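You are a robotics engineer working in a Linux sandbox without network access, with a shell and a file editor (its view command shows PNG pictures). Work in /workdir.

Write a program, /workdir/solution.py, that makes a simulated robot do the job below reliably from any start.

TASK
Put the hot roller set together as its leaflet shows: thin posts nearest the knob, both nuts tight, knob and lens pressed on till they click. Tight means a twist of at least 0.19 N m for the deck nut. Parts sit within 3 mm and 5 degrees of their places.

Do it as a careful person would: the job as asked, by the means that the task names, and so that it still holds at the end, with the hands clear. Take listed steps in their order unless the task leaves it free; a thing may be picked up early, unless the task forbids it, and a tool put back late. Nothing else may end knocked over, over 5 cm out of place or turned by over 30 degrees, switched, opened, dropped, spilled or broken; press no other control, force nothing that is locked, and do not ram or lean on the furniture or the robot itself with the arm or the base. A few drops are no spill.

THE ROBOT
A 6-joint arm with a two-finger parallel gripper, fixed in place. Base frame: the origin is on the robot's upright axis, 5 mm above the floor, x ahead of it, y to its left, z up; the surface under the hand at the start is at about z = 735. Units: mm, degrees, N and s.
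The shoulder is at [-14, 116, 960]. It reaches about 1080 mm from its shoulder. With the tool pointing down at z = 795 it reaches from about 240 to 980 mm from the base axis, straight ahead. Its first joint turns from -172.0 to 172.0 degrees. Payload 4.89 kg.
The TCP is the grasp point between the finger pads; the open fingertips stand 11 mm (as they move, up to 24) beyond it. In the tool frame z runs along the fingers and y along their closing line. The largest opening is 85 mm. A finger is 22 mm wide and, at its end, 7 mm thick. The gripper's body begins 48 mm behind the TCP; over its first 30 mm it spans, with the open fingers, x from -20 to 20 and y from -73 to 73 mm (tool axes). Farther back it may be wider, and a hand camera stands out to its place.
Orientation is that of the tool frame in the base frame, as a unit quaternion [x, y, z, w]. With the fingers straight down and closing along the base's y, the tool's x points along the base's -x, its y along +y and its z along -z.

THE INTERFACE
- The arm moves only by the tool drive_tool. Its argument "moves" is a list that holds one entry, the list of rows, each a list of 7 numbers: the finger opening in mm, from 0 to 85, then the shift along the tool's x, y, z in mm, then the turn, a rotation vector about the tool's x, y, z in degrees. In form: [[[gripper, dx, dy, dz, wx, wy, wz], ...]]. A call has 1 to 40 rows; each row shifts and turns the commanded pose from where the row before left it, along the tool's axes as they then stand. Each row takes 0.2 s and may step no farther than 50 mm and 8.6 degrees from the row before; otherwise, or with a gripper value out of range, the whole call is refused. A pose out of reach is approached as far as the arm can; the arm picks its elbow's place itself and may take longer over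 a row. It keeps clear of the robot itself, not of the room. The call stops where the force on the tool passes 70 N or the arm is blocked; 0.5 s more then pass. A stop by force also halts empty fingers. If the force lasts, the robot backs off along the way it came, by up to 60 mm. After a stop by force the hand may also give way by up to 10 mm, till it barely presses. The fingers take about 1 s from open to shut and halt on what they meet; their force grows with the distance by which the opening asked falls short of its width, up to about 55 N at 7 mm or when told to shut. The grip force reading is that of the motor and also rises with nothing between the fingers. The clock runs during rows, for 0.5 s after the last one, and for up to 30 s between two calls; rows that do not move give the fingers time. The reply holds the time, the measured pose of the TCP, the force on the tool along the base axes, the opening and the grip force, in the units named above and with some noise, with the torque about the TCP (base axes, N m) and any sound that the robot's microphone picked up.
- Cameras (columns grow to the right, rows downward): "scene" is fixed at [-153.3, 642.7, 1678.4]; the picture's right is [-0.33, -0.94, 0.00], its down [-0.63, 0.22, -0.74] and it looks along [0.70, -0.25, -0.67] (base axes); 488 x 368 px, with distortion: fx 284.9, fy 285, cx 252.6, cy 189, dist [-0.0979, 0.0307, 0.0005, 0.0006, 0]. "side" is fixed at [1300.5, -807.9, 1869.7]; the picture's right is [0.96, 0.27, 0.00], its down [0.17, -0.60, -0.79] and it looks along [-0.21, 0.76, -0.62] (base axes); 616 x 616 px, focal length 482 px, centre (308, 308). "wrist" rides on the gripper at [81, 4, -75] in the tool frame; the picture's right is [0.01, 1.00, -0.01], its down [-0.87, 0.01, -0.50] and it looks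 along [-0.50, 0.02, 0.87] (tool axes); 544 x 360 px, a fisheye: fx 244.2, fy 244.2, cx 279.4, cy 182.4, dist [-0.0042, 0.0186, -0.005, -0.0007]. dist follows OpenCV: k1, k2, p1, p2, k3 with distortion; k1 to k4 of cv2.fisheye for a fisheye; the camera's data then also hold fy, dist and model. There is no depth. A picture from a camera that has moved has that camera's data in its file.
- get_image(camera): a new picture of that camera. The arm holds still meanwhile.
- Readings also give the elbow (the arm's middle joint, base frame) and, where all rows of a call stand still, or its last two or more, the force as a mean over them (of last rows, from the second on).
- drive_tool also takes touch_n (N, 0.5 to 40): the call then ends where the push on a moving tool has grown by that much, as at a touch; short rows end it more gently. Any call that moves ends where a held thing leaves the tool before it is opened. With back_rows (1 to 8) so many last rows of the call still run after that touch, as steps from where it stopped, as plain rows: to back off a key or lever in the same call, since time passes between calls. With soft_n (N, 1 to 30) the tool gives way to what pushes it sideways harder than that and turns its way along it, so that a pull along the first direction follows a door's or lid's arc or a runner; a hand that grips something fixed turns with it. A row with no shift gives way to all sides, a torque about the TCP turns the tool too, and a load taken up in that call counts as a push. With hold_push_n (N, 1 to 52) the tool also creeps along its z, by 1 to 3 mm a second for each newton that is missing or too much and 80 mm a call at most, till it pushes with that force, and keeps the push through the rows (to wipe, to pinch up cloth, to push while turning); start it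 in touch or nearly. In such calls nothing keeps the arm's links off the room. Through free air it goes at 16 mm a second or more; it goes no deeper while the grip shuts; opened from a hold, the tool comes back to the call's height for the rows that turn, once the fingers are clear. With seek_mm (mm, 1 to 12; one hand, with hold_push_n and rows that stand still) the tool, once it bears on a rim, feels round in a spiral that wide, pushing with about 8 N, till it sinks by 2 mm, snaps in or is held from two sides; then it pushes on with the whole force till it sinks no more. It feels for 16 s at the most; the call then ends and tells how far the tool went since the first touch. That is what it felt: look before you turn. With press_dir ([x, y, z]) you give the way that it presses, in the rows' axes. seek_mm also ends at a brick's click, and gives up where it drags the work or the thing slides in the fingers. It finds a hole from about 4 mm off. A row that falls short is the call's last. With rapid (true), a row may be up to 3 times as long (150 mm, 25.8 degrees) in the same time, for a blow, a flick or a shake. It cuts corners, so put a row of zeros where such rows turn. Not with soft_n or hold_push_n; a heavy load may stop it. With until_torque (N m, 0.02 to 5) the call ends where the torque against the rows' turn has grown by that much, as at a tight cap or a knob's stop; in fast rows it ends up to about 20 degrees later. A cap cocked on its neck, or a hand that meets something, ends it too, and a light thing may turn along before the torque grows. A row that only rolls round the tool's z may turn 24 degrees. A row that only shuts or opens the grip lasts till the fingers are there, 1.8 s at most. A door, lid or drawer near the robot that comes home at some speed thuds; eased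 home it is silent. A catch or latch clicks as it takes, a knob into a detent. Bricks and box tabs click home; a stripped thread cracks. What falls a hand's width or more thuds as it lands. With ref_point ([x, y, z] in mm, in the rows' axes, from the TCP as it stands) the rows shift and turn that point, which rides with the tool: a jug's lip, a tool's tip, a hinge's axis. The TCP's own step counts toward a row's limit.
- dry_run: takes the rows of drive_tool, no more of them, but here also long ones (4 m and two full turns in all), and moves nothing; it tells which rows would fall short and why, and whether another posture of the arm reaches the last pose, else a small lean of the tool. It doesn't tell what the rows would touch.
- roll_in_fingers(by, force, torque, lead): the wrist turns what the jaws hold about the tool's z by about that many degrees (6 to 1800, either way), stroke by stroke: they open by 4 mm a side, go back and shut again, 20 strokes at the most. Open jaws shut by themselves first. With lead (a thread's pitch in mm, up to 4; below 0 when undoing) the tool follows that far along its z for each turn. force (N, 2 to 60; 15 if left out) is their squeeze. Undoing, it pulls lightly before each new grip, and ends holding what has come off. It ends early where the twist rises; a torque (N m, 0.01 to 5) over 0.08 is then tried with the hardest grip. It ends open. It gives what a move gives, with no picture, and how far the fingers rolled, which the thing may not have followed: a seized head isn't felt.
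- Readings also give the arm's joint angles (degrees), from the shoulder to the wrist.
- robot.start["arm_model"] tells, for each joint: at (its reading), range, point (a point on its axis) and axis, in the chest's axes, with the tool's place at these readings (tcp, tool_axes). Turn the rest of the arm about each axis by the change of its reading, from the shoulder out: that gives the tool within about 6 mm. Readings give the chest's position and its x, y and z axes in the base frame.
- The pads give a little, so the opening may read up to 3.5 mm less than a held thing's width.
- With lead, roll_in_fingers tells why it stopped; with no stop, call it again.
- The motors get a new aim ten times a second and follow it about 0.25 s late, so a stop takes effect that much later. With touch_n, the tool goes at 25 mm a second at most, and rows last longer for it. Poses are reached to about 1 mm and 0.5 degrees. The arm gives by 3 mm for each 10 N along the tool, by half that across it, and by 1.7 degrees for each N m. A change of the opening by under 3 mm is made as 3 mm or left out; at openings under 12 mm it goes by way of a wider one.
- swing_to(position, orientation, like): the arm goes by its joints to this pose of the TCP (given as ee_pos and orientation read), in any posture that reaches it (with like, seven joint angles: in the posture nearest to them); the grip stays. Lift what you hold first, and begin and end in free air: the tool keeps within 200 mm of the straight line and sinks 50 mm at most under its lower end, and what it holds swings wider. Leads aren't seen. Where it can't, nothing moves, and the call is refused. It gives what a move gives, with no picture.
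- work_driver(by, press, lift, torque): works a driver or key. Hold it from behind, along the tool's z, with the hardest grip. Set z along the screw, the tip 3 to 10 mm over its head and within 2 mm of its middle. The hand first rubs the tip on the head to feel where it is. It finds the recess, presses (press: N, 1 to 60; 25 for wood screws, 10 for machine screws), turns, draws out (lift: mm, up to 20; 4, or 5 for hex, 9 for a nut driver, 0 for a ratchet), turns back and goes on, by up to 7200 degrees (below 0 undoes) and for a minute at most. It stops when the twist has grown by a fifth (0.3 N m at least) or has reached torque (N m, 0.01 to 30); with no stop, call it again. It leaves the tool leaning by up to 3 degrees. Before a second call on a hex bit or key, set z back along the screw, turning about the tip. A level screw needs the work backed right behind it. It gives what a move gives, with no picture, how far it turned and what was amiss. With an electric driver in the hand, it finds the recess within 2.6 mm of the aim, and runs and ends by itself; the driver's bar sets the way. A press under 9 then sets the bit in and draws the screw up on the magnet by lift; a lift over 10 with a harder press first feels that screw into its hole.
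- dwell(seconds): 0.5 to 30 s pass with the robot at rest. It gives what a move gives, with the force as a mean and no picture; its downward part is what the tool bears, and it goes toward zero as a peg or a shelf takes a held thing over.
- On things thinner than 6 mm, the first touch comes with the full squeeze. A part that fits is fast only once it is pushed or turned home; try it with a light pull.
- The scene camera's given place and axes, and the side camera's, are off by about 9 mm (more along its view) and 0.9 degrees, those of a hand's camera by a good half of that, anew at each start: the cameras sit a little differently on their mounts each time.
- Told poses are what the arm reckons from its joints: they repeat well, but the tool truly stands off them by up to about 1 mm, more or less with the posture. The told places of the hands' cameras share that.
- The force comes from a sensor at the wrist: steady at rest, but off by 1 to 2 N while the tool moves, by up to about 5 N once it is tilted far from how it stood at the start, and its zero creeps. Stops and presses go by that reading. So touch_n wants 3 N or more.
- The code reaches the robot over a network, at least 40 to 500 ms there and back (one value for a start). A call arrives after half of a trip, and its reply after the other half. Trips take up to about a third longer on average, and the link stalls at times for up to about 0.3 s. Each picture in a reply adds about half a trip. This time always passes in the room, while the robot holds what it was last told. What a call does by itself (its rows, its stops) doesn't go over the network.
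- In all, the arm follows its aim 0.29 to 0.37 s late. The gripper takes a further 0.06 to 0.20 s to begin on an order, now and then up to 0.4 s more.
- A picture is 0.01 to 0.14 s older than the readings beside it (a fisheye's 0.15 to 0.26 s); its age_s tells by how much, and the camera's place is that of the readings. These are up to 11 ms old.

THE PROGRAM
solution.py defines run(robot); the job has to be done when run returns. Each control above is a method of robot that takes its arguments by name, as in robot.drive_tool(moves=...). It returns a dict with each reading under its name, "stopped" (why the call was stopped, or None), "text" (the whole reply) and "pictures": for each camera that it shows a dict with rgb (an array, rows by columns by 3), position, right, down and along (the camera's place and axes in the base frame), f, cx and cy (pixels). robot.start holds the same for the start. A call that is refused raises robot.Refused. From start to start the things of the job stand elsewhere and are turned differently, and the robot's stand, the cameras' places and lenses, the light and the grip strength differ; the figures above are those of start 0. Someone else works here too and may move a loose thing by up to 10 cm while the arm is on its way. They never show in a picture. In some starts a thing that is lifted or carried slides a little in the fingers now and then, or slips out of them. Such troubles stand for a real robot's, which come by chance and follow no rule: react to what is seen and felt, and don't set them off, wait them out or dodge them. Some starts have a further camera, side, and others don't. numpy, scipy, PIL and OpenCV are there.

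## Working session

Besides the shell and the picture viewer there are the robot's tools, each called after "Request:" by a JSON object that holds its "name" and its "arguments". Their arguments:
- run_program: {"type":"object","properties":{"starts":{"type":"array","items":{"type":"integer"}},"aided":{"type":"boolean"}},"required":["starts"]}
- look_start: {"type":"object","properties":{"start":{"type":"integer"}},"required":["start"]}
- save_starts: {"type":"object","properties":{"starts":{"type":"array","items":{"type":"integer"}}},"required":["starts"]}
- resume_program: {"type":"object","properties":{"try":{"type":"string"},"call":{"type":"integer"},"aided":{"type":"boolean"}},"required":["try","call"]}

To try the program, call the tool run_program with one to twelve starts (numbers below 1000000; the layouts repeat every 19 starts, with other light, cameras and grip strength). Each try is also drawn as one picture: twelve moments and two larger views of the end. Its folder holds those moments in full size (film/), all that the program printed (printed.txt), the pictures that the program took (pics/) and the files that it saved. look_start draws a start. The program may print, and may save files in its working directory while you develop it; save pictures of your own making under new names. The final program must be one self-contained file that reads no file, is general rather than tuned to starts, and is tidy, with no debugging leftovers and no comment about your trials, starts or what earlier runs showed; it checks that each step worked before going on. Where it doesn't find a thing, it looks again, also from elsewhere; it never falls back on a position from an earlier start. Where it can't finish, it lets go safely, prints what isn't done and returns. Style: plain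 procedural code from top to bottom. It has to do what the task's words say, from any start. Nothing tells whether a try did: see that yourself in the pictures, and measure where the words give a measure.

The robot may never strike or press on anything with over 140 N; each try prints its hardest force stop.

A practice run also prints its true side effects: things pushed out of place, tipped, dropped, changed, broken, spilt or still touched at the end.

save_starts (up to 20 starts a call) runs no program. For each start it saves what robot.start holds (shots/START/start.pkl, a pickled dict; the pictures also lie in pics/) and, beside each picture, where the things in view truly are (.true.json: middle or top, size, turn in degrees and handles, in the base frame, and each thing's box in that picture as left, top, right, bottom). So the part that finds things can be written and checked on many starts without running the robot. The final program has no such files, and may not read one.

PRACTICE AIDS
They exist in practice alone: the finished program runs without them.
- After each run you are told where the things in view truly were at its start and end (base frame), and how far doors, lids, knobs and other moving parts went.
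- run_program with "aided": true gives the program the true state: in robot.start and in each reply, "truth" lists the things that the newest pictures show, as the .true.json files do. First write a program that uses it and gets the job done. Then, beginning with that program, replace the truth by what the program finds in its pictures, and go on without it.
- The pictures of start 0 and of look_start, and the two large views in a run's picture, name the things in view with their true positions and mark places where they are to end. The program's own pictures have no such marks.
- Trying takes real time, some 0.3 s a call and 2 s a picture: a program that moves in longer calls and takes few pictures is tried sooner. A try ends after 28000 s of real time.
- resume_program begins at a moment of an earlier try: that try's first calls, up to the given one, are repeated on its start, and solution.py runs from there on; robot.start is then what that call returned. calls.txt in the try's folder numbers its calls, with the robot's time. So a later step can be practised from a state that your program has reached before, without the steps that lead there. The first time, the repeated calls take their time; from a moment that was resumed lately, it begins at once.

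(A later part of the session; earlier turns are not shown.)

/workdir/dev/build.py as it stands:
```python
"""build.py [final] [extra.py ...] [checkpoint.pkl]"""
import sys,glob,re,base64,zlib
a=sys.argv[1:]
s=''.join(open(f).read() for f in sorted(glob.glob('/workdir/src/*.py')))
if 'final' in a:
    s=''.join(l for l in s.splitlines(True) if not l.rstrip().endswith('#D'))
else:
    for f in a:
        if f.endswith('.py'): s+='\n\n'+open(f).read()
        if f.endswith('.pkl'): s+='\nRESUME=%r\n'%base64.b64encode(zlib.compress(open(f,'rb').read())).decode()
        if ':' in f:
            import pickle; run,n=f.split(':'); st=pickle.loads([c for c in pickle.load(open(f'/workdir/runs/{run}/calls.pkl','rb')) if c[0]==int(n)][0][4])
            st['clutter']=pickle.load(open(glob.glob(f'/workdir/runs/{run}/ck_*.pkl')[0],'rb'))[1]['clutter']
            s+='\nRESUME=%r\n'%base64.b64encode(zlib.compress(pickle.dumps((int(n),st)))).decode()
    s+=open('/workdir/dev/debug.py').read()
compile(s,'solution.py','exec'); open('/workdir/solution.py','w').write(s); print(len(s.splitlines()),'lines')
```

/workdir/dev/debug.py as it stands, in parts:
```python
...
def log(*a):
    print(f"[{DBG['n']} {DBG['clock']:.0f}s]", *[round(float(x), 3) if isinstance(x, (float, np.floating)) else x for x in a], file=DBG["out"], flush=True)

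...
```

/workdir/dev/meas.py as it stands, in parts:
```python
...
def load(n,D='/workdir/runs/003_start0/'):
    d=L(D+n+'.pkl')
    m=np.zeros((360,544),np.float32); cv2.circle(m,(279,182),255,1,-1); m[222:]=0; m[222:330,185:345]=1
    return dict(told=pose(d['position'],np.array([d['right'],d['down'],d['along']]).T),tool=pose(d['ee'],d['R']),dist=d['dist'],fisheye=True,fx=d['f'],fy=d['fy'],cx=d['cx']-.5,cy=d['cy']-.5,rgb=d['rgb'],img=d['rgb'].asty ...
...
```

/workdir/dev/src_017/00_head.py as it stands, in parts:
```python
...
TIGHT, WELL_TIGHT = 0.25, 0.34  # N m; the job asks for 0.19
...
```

```bash
cd /workdir && python3 - <<'E'
import pickle,numpy as np,glob
for d in sorted(glob.glob('runs/017_start*')):
    calls=pickle.load(open(d+'/calls.pkl','rb'))
    diffs=[]
    for a,b in zip(calls,calls[1:]):
        if b[1]=='get_image' and 'moment' in b[3] and 'moment' in a[3]:
            diffs.append(np.array(b[3]['moment'])-a[3]['moment'])
    mz=[c[3]['moment'][2] for c in calls if 'moment' in c[3] and c[3]['opening']>80]
    print(d,len(diffs),np.std(diffs,axis=0)/2**.5 if diffs else '',np.mean(mz),np.std(mz),len(mz))
print(calls[20][3]['text'])
print([c for c in calls if c[1]=='get_image'][3][3]['text'])
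L=open(d+'/log.txt').read().splitlines()
num=lambda l:int(l.split()[0][1:])
a=[num(l) for l in L if '] arc' in l][0]; t=[num(l) for l in L if '] TIGHT' in l][0]
for n,name,kw,r,_ in calls:
    if a<n<=t: 
        rows=np.array(kw['moves'][0]); print(n,len(rows),rows[-1,0],round(rows[:,6].sum(),1),r['joint angles'][-1],r['moment'],r['contact_force'],r['opening'],r['grip_force'],r['stopped'],r.get('heard'))
E
```

```text
runs/017_start58 0  -0.011509433962264153 0.017417864004293238 53
runs/017_start59 0  -0.015161290322580647 0.013529172242265014 62
runs/017_start60 0  0.006603773584905662 0.01316705382820219 53
runs/017_start61 0  -0.01746031746031746 0.013448107669825484 63
runs/017_start62 0  0.008518518518518519 0.013389798135203865 54
runs/017_start63 0  0.005806451612903225 0.014090535269575195 62
runs/017_start64 0  0.01806451612903226 0.02054410752011698 62
runs/017_start65 0  0.0008771929824561398 0.022343467333239254 57
runs/017_start66 0  0.00904109589041096 0.03484464085134611 73
runs/017_start67 0  0.021718750000000002 0.026133951068246456 64
runs/017_start68 0  0.02017241379310345 0.0221664066512544 58
runs/017_start69 0  -0.01672131147540984 0.017991009728942884 61
taken
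taken
114 26 33.8639 -190.3 -110.1 [-0.06, 0.04, 0.0] [0.0, 0.3, -0.4] 34.3 0.1 None None
115 4 33.8639 0.1 -110.0 [-0.01, 0.12, 0.0] [0.5, 0.0, 0.7] 34.3 0.0 None None
116 3 33.8639 0.1 -110.2 [-0.11, 0.02, 0.0] [-0.2, 0.7, 0.5] 34.3 0.0 None None
117 2 33.8639 0.1 -109.5 [-0.09, 0.05, 0.0] [0.0, 0.7, 1.0] 34.3 0.0 None None
118 8 21.8639 95.0 -14.5 [0.03, -0.06, 0.01] [-3.6, 2.0, 0.2] 25.7 21.7 None None
119 6 31.8639 -95.5 -110.5 [0.08, 0.01, -0.01] [-0.2, -0.6, 0.4] 31.7 0.1 None None
120 2 31.8639 0.5 -109.8 [-0.04, 0.03, 0.0] [-0.1, 0.2, 0.8] 31.7 0.1 None None
121 8 21.8639 95.0 -14.5 [-0.44, 0.13, 0.03] [-2.4, 4.1, 0.6] 25.1 20.6 None None
122 6 31.8639 -95.4 -110.3 [-0.11, 0.0, 0.01] [-0.3, 0.7, -0.4] 32.0 0.0 None None
123 2 31.8639 0.2 -110.0 [-0.09, -0.03, -0.01] [-0.4, 0.5, -0.2] 32.0 0.0 None None
124 8 21.8639 95.0 -14.7 [0.33, 0.48, 0.01] [-0.8, 0.7, -0.1] 25.1 22.7 None None
125 6 31.8639 -95.3 -110.4 [-0.03, -0.01, 0.0] [-0.3, 0.1, -0.2] 32.0 0.1 None None
126 2 31.8639 0.3 -110.2 [-0.03, 0.0, 0.0] [-0.2, 0.1, 0.0] 32.0 0.1 None None
127 8 21.8639 95.0 -14.8 [-0.01, 0.03, 0.02] [-2.2, 2.1, 0.0] 25.7 22.6 None None
128 6 31.8639 -95.2 -110.2 [-0.05, -0.03, -0.01] [-0.4, 0.3, -0.2] 31.7 0.0 None None
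129 2 31.8639 0.2 -110.0 [-0.04, -0.02, -0.01] [-0.3, 0.3, 0.0] 31.7 0.0 None None
130 8 21.8639 95.0 -14.5 [0.06, 0.07, 0.0] [-2.5, 1.6, 0.2] 25.7 24.8 None None
131 6 31.8639 -95.5 -110.5 [-0.11, 0.07, -0.01] [0.2, 0.7, -0.7] 31.7 0.2 None None
132 2 31.8639 0.5 -109.7 [-0.06, 0.07, -0.01] [0.2, 0.5, -0.1] 31.7 0.0 None None
133 8 21.8639 95.0 -14.5 [-0.48, 0.03, 0.0] [-2.3, 3.3, 1.2] 25.7 29.6 None None
134 6 31.8639 -95.4 -110.3 [0.0, 0.01, -0.01] [-0.2, -0.1, -0.2] 31.7 0.0 None None
135 2 31.8639 0.3 -109.7 [-0.1, 0.01, -0.02] [-0.3, 0.6, 0.0] 31.7 0.1 None None
136 8 21.8639 95.0 -14.7 [0.11, 0.06, -0.01] [-4.2, -1.8, 0.5] 25.7 23.1 None None
137 6 31.8639 -95.3 -110.3 [-0.02, 0.02, -0.02] [0.1, 0.0, -0.2] 31.7 0.1 None None
138 2 31.8639 0.2 -110.2 [0.1, 0.0, 0.01] [-0.2, -0.7, -0.3] 31.7 0.1 None None
139 8 21.8639 95.0 -15.1 [-0.05, -0.02, 0.0] [-0.2, -0.1, -0.4] 24.8 21.3 None None
140 6 31.8639 -94.9 -110.1 [0.01, 0.02, -0.01] [-0.1, -0.1, -0.3] 32.3 0.0 None None
141 2 31.8639 0.2 -109.8 [0.0, 0.0, 0.0] [-0.2, 0.1, -0.2] 32.3 0.1 None None
142 8 21.8639 95.0 -14.7 [-0.01, 0.0, 0.01] [-0.6, 0.2, 0.3] 25.1 22.0 None None
143 6 31.8639 -95.2 -109.9 [0.05, 0.01, -0.01] [-0.1, -0.3, -0.2] 31.7 0.0 None None
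144 2 31.8639 -0.0 -109.9 [-0.01, -0.01, -0.03] [-0.4, 0.1, -0.9] 31.7 0.0 None None
145 15 21.8639 95.0 -14.6 [-0.2, -0.07, 0.02] [-3.2, 2.9, 0.5] 25.7 24.5 None None
146 6 31.8639 -95.3 -110.3 [-0.02, 0.08, -0.01] [0.3, 0.2, -0.6] 31.7 0.1 None None
147 2 31.8639 0.3 -110.1 [0.05, 0.04, -0.02] [0.0, -0.3, -0.1] 31.7 0.0 None None
148 15 21.8639 95.0 -14.6 [-0.36, -0.26, 0.0] [-1.6, 1.3, -0.4] 26.1 29.0 None None
149 6 31.8639 -95.3 -110.5 [-0.03, -0.02, -0.02] [-0.5, 0.2, -0.2] 32.0 0.0 None None
150 2 31.8639 0.3 -109.8 [-0.08, -0.01, -0.01] [-0.4, 0.5, 0.4] 32.0 0.1 None None
151 15 21.8639 95.0 -14.8 [0.02, 0.03, 0.02] [-2.6, 1.5, 0.3] 25.7 29.8 None None
152 6 31.8639 -95.2 -110.1 [-0.06, 0.03, 0.0] [-0.1, 0.2, 0.2] 31.7 0.0 None None
153 2 31.8639 0.2 -109.9 [0.02, 0.1, -0.01] [0.5, -0.3, 0.2] 31.7 0.1 None None
154 15 21.8639 95.0 -14.6 [-0.03, 0.07, 0.0] [0.2, 0.0, -0.4] 25.7 22.3 None None
155 6 31.8639 -95.4 -110.1 [0.01, 0.05, -0.02] [0.1, -0.1, 0.2] 31.7 0.0 None None
156 2 31.8639 -0.0 -109.8 [-0.02, 0.04, 0.0] [0.0, 0.1, 0.0] 31.7 0.0 None None
157 15 21.8639 95.0 -14.9 [0.02, 0.12, 0.01] [-2.3, 2.1, -0.1] 24.8 21.8 None None
158 6 31.8639 -95.1 -110.3 [-0.04, 0.09, 0.01] [0.4, 0.3, 0.0] 32.3 0.0 None None
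159 2 31.8639 0.2 -109.8 [0.0, 0.05, 0.0] [0.1, 0.0, 0.4] 32.3 0.0 None None
160 15 21.8639 95.0 -14.7 [-0.05, 0.01, 0.01] [-0.2, 0.3, 0.2] 25.1 28.5 None None
161 6 31.8639 -95.2 -110.1 [0.03, 0.02, -0.02] [-0.2, -0.2, -0.2] 31.7 0.0 None None
162 2 31.8639 0.1 -110.1 [0.03, 0.04, -0.02] [0.0, -0.2, 0.0] 31.7 0.1 None None
163 15 21.8639 95.0 -15.0 [-0.07, 0.06, 0.01] [-2.2, 2.2, 0.1] 25.7 25.2 None None
164 6 31.8639 -94.9 -110.1 [-0.01, 0.06, -0.02] [0.1, -0.1, -0.1] 31.7 0.1 None None
165 2 31.8639 -0.0 -109.9 [0.0, 0.12, -0.02] [0.5, -0.1, 0.0] 31.7 0.2 None None
166 15 21.8639 95.0 -14.6 [-0.42, -0.05, 0.02] [0.3, 1.1, -0.1] 26.1 28.5 None None
167 6 31.8639 -95.4 -110.4 [0.0, 0.03, -0.02] [-0.1, 0.0, -0.5] 32.0 0.0 None None
168 2 31.8639 0.3 -109.7 [-0.14, -0.02, -0.02] [-0.3, 0.9, -0.4] 32.0 0.1 None None
169 15 21.8639 95.0 -14.7 [0.08, 0.07, 0.03] [0.2, -0.3, 0.0] 25.7 29.6 None None
170 6 31.8639 -95.3 -110.0 [-0.05, 0.03, -0.01] [-0.1, 0.4, -0.1] 31.7 0.0 None None
171 2 31.8639 -0.0 -109.8 [-0.02, 0.05, -0.01] [0.0, 0.1, 0.2] 31.7 0.0 None None
172 15 21.8639 95.0 -14.7 [-0.06, -0.06, 0.02] [-3.2, 2.7, 0.0] 25.7 22.7 None None
173 6 31.8639 -95.3 -110.5 [-0.04, 0.13, 0.0] [0.5, 0.0, -0.3] 31.7 0.1 None None
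174 2 31.8639 0.3 -110.1 [-0.04, 0.05, -0.01] [0.1, 0.2, -0.2] 31.7 0.0 None None
175 15 21.8639 95.0 -14.7 [-0.22, -0.06, -0.02] [-0.2, 0.2, 0.4] 24.8 21.7 None None
176 6 31.8639 -95.3 -110.3 [0.02, 0.09, 0.0] [0.3, -0.2, 0.6] 32.3 0.0 None None
177 2 31.8639 0.3 -110.3 [0.03, 0.04, 0.0] [-0.1, -0.2, 0.5] 32.3 0.1 None None
178 15 21.8639 95.0 -14.5 [-0.23, -0.07, 0.0] [-0.2, 1.3, 0.0] 25.7 24.3 None None
179 6 31.8639 -95.4 -110.4 [-0.06, 0.03, 0.02] [-0.1, 0.4, -0.2] 31.7 0.1 None None
180 2 31.8639 0.3 -109.9 [-0.08, 0.01, 0.01] [-0.2, 0.5, 0.1] 31.7 0.0 None None
181 15 21.8639 95.0 -14.5 [-0.3, -0.02, 0.01] [0.0, 0.7, 0.1] 25.7 25.2 None None
182 6 31.8639 -95.5 -110.4 [-0.06, 0.02, 0.01] [-0.1, 0.3, 0.5] 31.7 0.1 None None
183 2 31.8639 0.5 -109.9 [-0.03, 0.08, -0.01] [0.2, 0.2, 0.4] 31.7 0.2 None None
184 15 21.8639 95.0 -51.0 [-0.34, -0.28, -0.11] [-0.4, 1.3, -0.2] 26.1 29.1 stopped in row 11: the torque grew by the amount asked; the commanded pose is now the measured one None
185 3 0.0 0.0 -51.2 [0.36, 0.22, -0.1] [0.8, -1.7, 0.2] 26.1 74.9 None None
186 2 0.0 0.0 -51.2 [0.31, 0.3, -0.09] [1.8, -2.1, 3.8] 26.1 74.8 None None
187 2 0.0 2.5 -49.1 [-0.18, -0.01, 0.05] [2.8, -2.1, 2.6] 26.1 74.6 None None
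188 2 0.0 2.5 -46.6 [0.0, 0.12, 0.0] [3.4, -1.8, 2.6] 26.1 74.7 None None
189 2 0.0 2.5 -44.0 [0.88, 0.64, -0.04] [0.6, 0.4, 7.0] 26.1 74.8 None None
190 2 0.0 2.5 -41.8 [0.5, 0.14, 0.02] [4.8, -1.7, 2.3] 26.1 73.8 None None
191 2 0.0 2.5 -39.2 [0.27, 0.27, 0.33] [-2.1, 3.1, 8.3] 26.1 74.8 None None
```

```bash
cd /workdir && cat > solution.py <<'E'
import numpy as np
def run(robot):
    def read(n=8):
        rs=[robot.drive_tool(moves=[[[0,0,0,0,0,0,0]]]) for _ in range(n)]
        m=[r['moment'][2] for r in rs]
        return "j%.1f mean %.2f %s fz %.1f %s"%(rs[-1]['joint angles'][-1],np.mean(m),[int(round(100*x)) for x in m],np.mean([r['contact_force'][2] for r in rs]),[r.get('heard') for r in rs if r.get('heard')])
    print(read(12))
    r=robot.dwell(seconds=2); print(r['text'])
    for i in range(14):
        r=robot.drive_tool(moves=[[[0,0,0,0,0,0,2.5],[0]*7]])
        print(i,r['moment'][2],r.get('heard'),read())
    raise SystemExit
E
sed -n 188,194p runs/017_start69/calls.txt | cut -c1-200
```

```text
188 457.6 s drive_tool
189 458.8 s drive_tool
190 460.0 s drive_tool
191 461.2 s drive_tool
192 463.9 s drive_tool
193 466.0 s drive_tool
194 468.3 s drive_tool
```

Request:
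{"name": "resume_program", "arguments": {"try": "017_start69", "call": 191}}

```text
start 69: the program ran to its end; ended at 613 s after 139 calls; force stops 0; side effects: hr nut1 is still touched; picture: runs/018_start69/film.png
truly, at the start (base frame, mm): roller case middle [646.0, 83.0, 762.0], turned -91.0 degrees; thin post heater middle [389.0, 46.0, 769.0], turned -94.0 degrees; small hot roller middle [681.0, -122.0, 766.0], turned -119.0 degrees; small hot roller middle [377.0, -247.0, 766.0], turned -147.0 degrees; small hot roller middle [494.0, -428.0, 766.0], turned -109.0 degrees; medium post heater middle [563.0, 296.0, 769.0], turned -107.0 degrees; medium hot roller middle [536.0, -224.0, 766.0], turned 103.0 degrees; medium hot roller middle [465.0, -280.0, 766.0], turned -129.0 degrees; medium hot roller middle [780.0, -79.0, 766.0], turned -66.0 degrees; thick post heater middle [457.0, 249.0, 769.0], turned -147.0 degrees; large hot roller middle [638.0, -289.0, 766.0], turned 107.0 degrees; large hot roller middle [528.0, -147.0, 766.0], turned -33.0 degrees; large hot roller middle [487.0, -29.0, 766.0], turned 66.0 degrees; roller deck middle [797.0, -251.0, 748.0], turned 101.0 degrees; roller lid middle [763.0, 400.0, 782.0], turned -94.0 degrees; deck nut middle [639.0, 399.0, 745.0], turned 78.0 degrees
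truly, at the end (base frame, mm): roller case middle [636.0, 85.0, 762.0], turned -96.0 degrees; thin post heater middle [606.0, 89.0, 782.0], turned -96.0 degrees; small hot roller middle [681.0, -122.0, 766.0], turned -119.0 degrees; small hot roller middle [377.0, -247.0, 766.0], turned -147.0 degrees; small hot roller middle [494.0, -428.0, 766.0], turned -109.0 degrees; medium post heater middle [657.0, 83.0, 782.0], turned -96.0 degrees; medium hot roller middle [536.0, -224.0, 766.0], turned 103.0 degrees; medium hot roller middle [465.0, -280.0, 766.0], turned -129.0 degrees; medium hot roller middle [780.0, -79.0, 766.0], turned -66.0 degrees; thick post heater middle [709.0, 78.0, 782.0], turned -96.0 degrees; large hot roller middle [638.0, -289.0, 766.0], turned 107.0 degrees; large hot roller middle [528.0, -147.0, 766.0], turned -33.0 degrees; large hot roller middle [487.0, -29.0, 766.0], turned 66.0 degrees; roller deck middle [657.0, 83.0, 775.0], turned -96.0 degrees; roller lid middle [763.0, 400.0, 782.0], turned -94.0 degrees; deck nut middle [667.0, 182.0, 776.0], turned -40.0 degrees
j-39.0 mean 0.07 [25, -16, 21, -6, 8, 1, 21, -6, 29, 7, -2, 8] fz 6.0 []
clock: 476.5
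ee_pos: [667.1, 181.1, 797.4]
orientation: [-0.37, 0.929, 0.0, 0.001]
contact_force: [3.0, 0.3, 4.0]
mean force: [0.42, 1.27, 5.69]
moment: [0.74, 0.54, -0.16]
opening: 26.1
grip_force: 75.0
joint angles: [4.4, 34.0, 0.0, 100.1, 134.2, 90.0, -39.0]
elbow: [296.9, 25.1, 1312.0]
chest position: [0.0, -0.1, 959.9]
chest axes: [[1.0, 0.0, 0.0001], [0.0, 1.0, 0.0], [-0.0001, 0.0, 1.0]]
0 0.04 None j-36.4 mean 0.06 [6, 24, 11, 10, 12, -13, 2, -6] fz 3.6 []
1 0.1 None j-33.9 mean 0.09 [29, -4, 30, 8, 18, -13, -5, 8] fz 4.5 []
2 0.1 None j-31.5 mean -0.04 [-14, -17, -9, 0, -15, 0, 12, 9] fz 1.6 []
3 0.29 None j-29.0 mean 0.11 [12, -5, -5, 21, 27, 6, 22, 6] fz 0.2 []
4 0.36 None j-26.6 mean 0.06 [24, -7, -13, 28, 10, 15, -7, -2] fz 1.4 []
5 0.23 None j-23.9 mean 0.10 [33, 27, 28, -21, 22, 0, 15, -22] fz 1.3 []
6 0.46 None j-21.4 mean 0.10 [32, -21, -13, 21, 30, 28, -21, 24] fz 1.4 []
7 0.27 None j-18.8 mean 0.06 [-11, 7, 18, 12, 12, -16, 29, -6] fz 1.2 []
8 0.15 None j-16.3 mean 0.15 [35, 30, -16, 19, 32, -7, 3, 22] fz 2.1 []
9 0.56 None j-13.8 mean -0.04 [3, 17, 15, -28, 12, -15, -14, -20] fz -0.4 []
10 0.42 None j-11.1 mean 0.05 [39, -1, 2, 0, 6, 22, -13, -13] fz -4.2 []
11 0.52 None j-8.8 mean 0.03 [23, 14, 6, -3, 8, -3, -13, -9] fz -2.5 []
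12 0.48 None j-6.3 mean 0.05 [31, 17, -17, 8, -2, 0, -2, 9] fz -3.0 []
13 0.01 None j-3.9 mean 0.01 [4, -11, 1, 18, 0, -4, 8, -8] fz -3.2 []
```

```bash
cd /workdir && cat > dev/nutx.py <<'E'
import numpy as np
def run(robot):
    G=[21.86]
    def d(dz=0,wz=0,n=1,**k): return robot.drive_tool(moves=[[[G[0],0,0,dz,0,0,wz]]*n],**k)
    def tru():
        r=robot.get_image(camera='wrist'); t=r['truth']; t=t['things'] if isinstance(t,dict) else t
        return [(x['name'][-4:],x['yaw'],x['centre'][2]) for x in t if x['name'] in('deck nut','roller case')]
    def read(n=6):
        rs=[d() for _ in range(n)]
        m=[r['moment'][2] for r in rs]
        return "j%.1f mean %.2f %s fz %.1f g %.0f %s"%(rs[-1]['joint angles'][-1],np.mean(m),[int(round(100*x)) for x in m],np.mean([r['mean force'][2] for r in rs]),rs[-1]['grip_force'],[r.get('heard') for r in rs if r.get('heard')])
E
cp dev/nutx.py solution.py; cat >> solution.py <<'E'
    print(read(),tru())
    d(dz=2,n=3)
    print('pressed',read(),tru())
    for i in range(10):
        r=d(wz=2.5)
        print(i,r['moment'][2],read(),tru())
    G[0]=0; d(n=3)
    for i in range(10):
        r=d(wz=2.5)
        print(i,r['moment'][2],read(),tru())
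E
```

```text
(no output)
```

Request:
{"name": "resume_program", "arguments": {"try": "017_start69", "call": 184, "aided": true}}

```text
start 69: the program ran to its end; ended at 620 s after 176 calls; force stops 0; side effects: hr case is still touched; hr nut1 is still touched; picture: runs/019_start69/film.png
truly, at the start (base frame, mm): roller case middle [646.0, 83.0, 762.0], turned -91.0 degrees; thin post heater middle [389.0, 46.0, 769.0], turned -94.0 degrees; small hot roller middle [681.0, -122.0, 766.0], turned -119.0 degrees; small hot roller middle [377.0, -247.0, 766.0], turned -147.0 degrees; small hot roller middle [494.0, -428.0, 766.0], turned -109.0 degrees; medium post heater middle [563.0, 296.0, 769.0], turned -107.0 degrees; medium hot roller middle [536.0, -224.0, 766.0], turned 103.0 degrees; medium hot roller middle [465.0, -280.0, 766.0], turned -129.0 degrees; medium hot roller middle [780.0, -79.0, 766.0], turned -66.0 degrees; thick post heater middle [457.0, 249.0, 769.0], turned -147.0 degrees; large hot roller middle [638.0, -289.0, 766.0], turned 107.0 degrees; large hot roller middle [528.0, -147.0, 766.0], turned -33.0 degrees; large hot roller middle [487.0, -29.0, 766.0], turned 66.0 degrees; roller deck middle [797.0, -251.0, 748.0], turned 101.0 degrees; roller lid middle [763.0, 400.0, 782.0], turned -94.0 degrees; deck nut middle [639.0, 399.0, 745.0], turned 78.0 degrees
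truly, at the end (base frame, mm): roller case middle [645.0, 82.0, 762.0], turned -91.0 degrees; thin post heater middle [615.0, 83.0, 782.0], turned -91.0 degrees; small hot roller middle [681.0, -122.0, 766.0], turned -119.0 degrees; small hot roller middle [377.0, -247.0, 766.0], turned -147.0 degrees; small hot roller middle [494.0, -428.0, 766.0], turned -109.0 degrees; medium post heater middle [667.0, 82.0, 782.0], turned -91.0 degrees; medium hot roller middle [536.0, -224.0, 766.0], turned 103.0 degrees; medium hot roller middle [465.0, -280.0, 766.0], turned -129.0 degrees; medium hot roller middle [780.0, -79.0, 766.0], turned -66.0 degrees; thick post heater middle [718.0, 80.0, 782.0], turned -91.0 degrees; large hot roller middle [638.0, -289.0, 766.0], turned 107.0 degrees; large hot roller middle [528.0, -147.0, 766.0], turned -33.0 degrees; large hot roller middle [487.0, -29.0, 766.0], turned 66.0 degrees; roller deck middle [667.0, 82.0, 775.0], turned -91.0 degrees; roller lid middle [763.0, 400.0, 782.0], turned -94.0 degrees; deck nut middle [669.0, 181.0, 776.0], turned -39.0 degrees
j-51.3 mean 0.01 [2, 0, -7, 7, 3, 0] fz 0.6 g 29 [] [('case', -91.0, 762.0), (' nut', -4.0, 776.0)]
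pressed j-51.3 mean 0.02 [5, 4, 2, 1, 5, -5] fz 13.0 g 29 [] [('case', -91.0, 762.0), (' nut', -4.0, 776.0)]
0 0.13 j-48.7 mean 0.01 [12, 6, -1, -5, 0, -4] fz 13.4 g 29 [] [('case', -91.0, 762.0), (' nut', -7.0, 776.0)]
1 0.2 j-46.4 mean 0.03 [14, 3, 7, 0, 0, -5] fz 13.2 g 29 [] [('case', -91.0, 762.0), (' nut', -9.0, 776.0)]
2 0.17 j-43.9 mean 0.04 [15, -3, 10, 0, -7, 8] fz 11.3 g 29 [] [('case', -91.0, 762.0), (' nut', -11.0, 776.0)]
3 0.27 j-41.4 mean 0.05 [18, 6, -1, 2, 9, -4] fz 10.5 g 29 [] [('case', -91.0, 762.0), (' nut', -13.0, 776.0)]
4 0.36 j-39.1 mean 0.08 [13, 14, 11, -2, 4, 9] fz 11.2 g 30 [] [('case', -91.0, 762.0), (' nut', -15.0, 776.0)]
5 0.32 j-36.4 mean 0.05 [6, -1, 7, 9, 8, 3] fz 8.4 g 29 [] [('case', -91.0, 762.0), (' nut', -17.0, 776.0)]
6 0.34 j-33.8 mean 0.04 [22, 2, 5, -5, 8, -8] fz 8.7 g 28 [] [('case', -91.0, 762.0), (' nut', -19.0, 776.0)]
7 0.41 j-31.4 mean 0.06 [16, 13, 15, 15, -6, -15] fz 8.6 g 28 [] [('case', -91.0, 762.0), (' nut', -20.0, 776.0)]
8 0.45 j-28.9 mean 0.04 [27, 1, -3, -5, 3, -2] fz 8.7 g 28 [] [('case', -91.0, 762.0), (' nut', -22.0, 776.0)]
9 0.43 j-26.3 mean 0.01 [29, 3, -2, -11, -9, -4] fz 6.3 g 28 [] [('case', -91.0, 762.0), (' nut', -23.0, 776.0)]
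0 0.33 j-23.9 mean 0.01 [-5, 5, 12, -29, -9, 32] fz 5.8 g 74 [] [('case', -91.0, 762.0), (' nut', -24.0, 776.0)]
1 0.36 j-21.4 mean 0.07 [-3, -7, -11, 16, 23, 22] fz 4.3 g 73 [] [('case', -91.0, 762.0), (' nut', -25.0, 776.0)]
2 0.46 j-18.7 mean 0.10 [36, 30, -13, -28, 23, 10] fz 4.6 g 72 [] [('case', -91.0, 762.0), (' nut', -26.0, 776.0)]
3 0.49 j-16.3 mean 0.00 [18, 41, -22, -20, -13, -1] fz 2.5 g 70 [] [('case', -90.0, 762.0), (' nut', -27.0, 776.0)]
4 0.63 j-14.0 mean 0.05 [-7, 23, -13, 24, -5, 7] fz 0.8 g 69 [] [('case', -90.0, 762.0), (' nut', -29.0, 776.0)]
5 0.39 j-11.4 mean 0.12 [31, 13, 17, -13, 23, -1] fz 0.8 g 69 [] [('case', -90.0, 762.0), (' nut', -31.0, 776.0)]
6 0.4 j-9.0 mean 0.19 [18, 25, 17, 23, 23, 10] fz 0.4 g 69 [] [('case', -90.0, 762.0), (' nut', -33.0, 776.0)]
7 0.6 j-6.5 mean 0.06 [5, -18, 32, 28, -1, -9] fz 1.0 g 69 [] [('case', -91.0, 762.0), (' nut', -35.0, 776.0)]
8 0.11 j-4.0 mean 0.03 [-11, -19, 22, -19, 22, 22] fz 0.6 g 69 [] [('case', -90.0, 762.0), (' nut', -37.0, 776.0)]
9 0.17 j-1.4 mean 0.05 [-22, -13, 44, 28, 34, -39] fz 0.9 g 70 [] [('case', -91.0, 762.0), (' nut', -39.0, 776.0)]
```

```bash
cd /workdir && python3 dev/build.py >/dev/null; ls runs/017_start66/film | tail -4; for s in 61 66; do echo == $s; grep -B9 -A8 'TROUBLE' runs/017_start$s/log.txt | cut -c1-200; done; python3 - <<'E'
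import glob,cv2,numpy as np
ims=[]
for s in range(58,70):
    f=sorted(glob.glob(f'/workdir/runs/017_start{s}/pics/*wrist*.png'))[-2]
    im=cv2.imread(f); cv2.putText(im,str(s),(5,25),0,.8,(0,255,255),2); ims.append(im)
cv2.imwrite('/workdir/v/a.png',np.vstack([np.hstack(ims[i:i+3]) for i in range(0,12,3)]))
E
```

```text
08_799s.png
09_939s.png
10_1101s.png
11_1222s.png
== 61
[23 42s] stock nut [451.27 225.58] 0.0 0.73 
[23 42s] stock thick heater [514.96 118.11] 90.9 0.7 
[23 42s] stock lid [904.97 315.58] 85.5 0.65 
[23 42s] plan thin heater 659 5.475 (np.float64(0.0), np.float64(12.999999999999998))
[25 73s] relocate thin heater 0.73 0.73 [-0.07  0.92 -0.    0.    0.   -0.03] 
[27 78s]    > drive_tool {'touch_n': 6} F [1.1, -1.4, 0.8] M [0.19, 0.17, 0.0] open 22.8 
[28 80s] gripped 10.0 10.06 [ 0.23  0.79  0.45 -0.34 -0.13  0.11]
[29 82s] load thin heater 1.9
[31 84s] held thin heater 0.36 [-0.27  0.84 -0.02  0.06  0.02 -1.25] tilt 0.12  0.36
[31 84s] TROUBLE the thin heater sits badly in the fingers
[35 96s]    > drive_tool {'touch_n': 4} F [0.4, 0.0, -0.9] M [-0.01, 0.06, 0.0] open 10.0 stopped in row 3: the force on the tool changed by as much as was asked; the commanded pose now lies on the ro
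[35 96s] lowered thin heater 10.82 tilt 0.549
[45 112s] relocate thick heater 0.72 0.72 [ 0.19 -0.59  0.    0.    0.    0.13] 
[45 112s] plan thin heater 682 5.463 (np.float64(0.0), np.float64(12.999999999999998))
[47 123s] relocate thin heater 0.69 0.69 [ 0.8   0.75  0.    0.    0.   -0.47] 
[49 128s]    > drive_tool {'touch_n': 6} F [1.3, -0.2, 0.5] M [0.03, 0.19, -0.01] open 23.6 
[50 130s] gripped 10.0 10.06 [ 0.44 -0.19  0.45  0.07  0.36  0.12]
[51 132s] load thin heater 1.7
--
[364 804s] relocate medium roller 0.83 0.83 [0.1  0.74 0.   0.   0.   0.  ] 
[366 809s]    > drive_tool {'touch_n': 6} F [0.8, -1.2, 0.5] M [0.17, 0.12, 0.0] open 41.2 
[367 811s] gripped 27.6 28.167 [0.17 0.37 0.04 0.39 0.34 0.39]
[368 813s] load medium roller -0.5
[370 815s] held medium roller 0.74 [-0.14  0.46  0.01  0.    0.08 -0.01] tilt 0.6  0.74
[372 818s] held medium roller 0.7 [-0.13  0.11  0.    0.01 -0.02  0.  ] tilt 0.27  0.7
[374 820s] held medium roller 0.7 [ 0.    0.01  0.03  0.02 -0.03  0.  ] tilt 0.24  0.7
[376 826s]    > drive_tool {'touch_n': 4} F [0.0, -0.2, 3.1] M [0.06, -0.06, 0.0] open 27.2 
[376 826s] touch -3.334
[377 828s] TROUBLE the medium roller did not go into its place
[381 838s]    > drive_tool {'touch_n': 4} F [0.0, 0.0, 0.1] M [0.0, 0.01, 0.0] open 27.2 
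[381 838s] lowered medium roller -0.427 tilt 0.824
[391 854s] relocate knob 0.84 0.54 [-0.21 -0.15  0.    0.    0.    0.  ] 
[391 854s] plan medium roller 234 6.528 (np.float64(0.0), np.float64(13.0))
[393 863s] relocate medium roller 0.81 0.81 [-0.73 -1.61  0.    0.    0.    0.  ] 
[395 868s]    > drive_tool {'touch_n': 6} F [1.5, 0.4, 0.6] M [-0.06, 0.21, -0.01] open 40.8 
[396 870s] gripped 27.6 28.167 [ 0.25  0.29 -0.56  0.13  0.1  -0.02]
[397 871s] load medium roller 1.3
== 66
[357 787s] touch 0.104
[361 792s] INSPECT medium roller 0.74 [-0.12  0.51 -0.51] 0.1  
[361 792s] plan medium roller 160 6.483 (np.float64(0.0), np.float64(13.0))
[363 799s] relocate medium roller 0.8 0.8 [-0.39  0.36  0.    0.    0.    0.  ] 
[365 804s]    > drive_tool {'touch_n': 6} F [-0.2, -0.3, 0.3] M [0.04, -0.03, 0.02] open 39.2 
[366 806s] gripped 26.0 26.321 [-0.1   0.45 -0.58 -0.1   0.06  0.1 ]
[367 808s] load medium roller 1.1
[369 810s] held medium roller 0.71 [-0.21  0.24 -0.22  0.01  0.25 -0.  ] tilt 0.24  0.7
[370 812s]    > drive_tool {} F [0.3, -0.5, 0.6] M [0.08, 0.02, 0.01] open 0.0 heard: thud | stopped in row 6: the held thing left the tool; the commanded pose is now the measured one
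[371 814s] TROUBLE the medium roller slipped
[380 829s] clues medium roller [(array([ 680., -548.,  758.]), 0.63)]
[388 841s] identify medium roller fill 0.506 sure 0.818 tilt 90.033 low 0.421 [ 677.53 -543.05  756.34]  [(np.float64(0.82), 90), (np.float64(0.81), 90), (np.float64(0.48), 90), (np.float64(0.31), 90)
[388 841s] plan medium roller 14 inf None
[388 841s] way round medium roller 13.603 pick lean 34.967 put lean 55.0 (np.float64(26.32137296183698), np.float64(39.32137296183698))
[391 855s] relocate medium roller 0.83 0.83 [-0.    0.25  0.25 -0.26  0.   -0.  ] 
[393 861s]    > drive_tool {'touch_n': 6} F [-0.8, -1.7, -0.9] M [0.12, -0.15, 0.09] open 40.0 
[394 863s] gripped 26.3 26.321 [-0.12 -0.2   0.86  0.17  0.28 -0.05]
[395 864s] load medium roller 0.6
```

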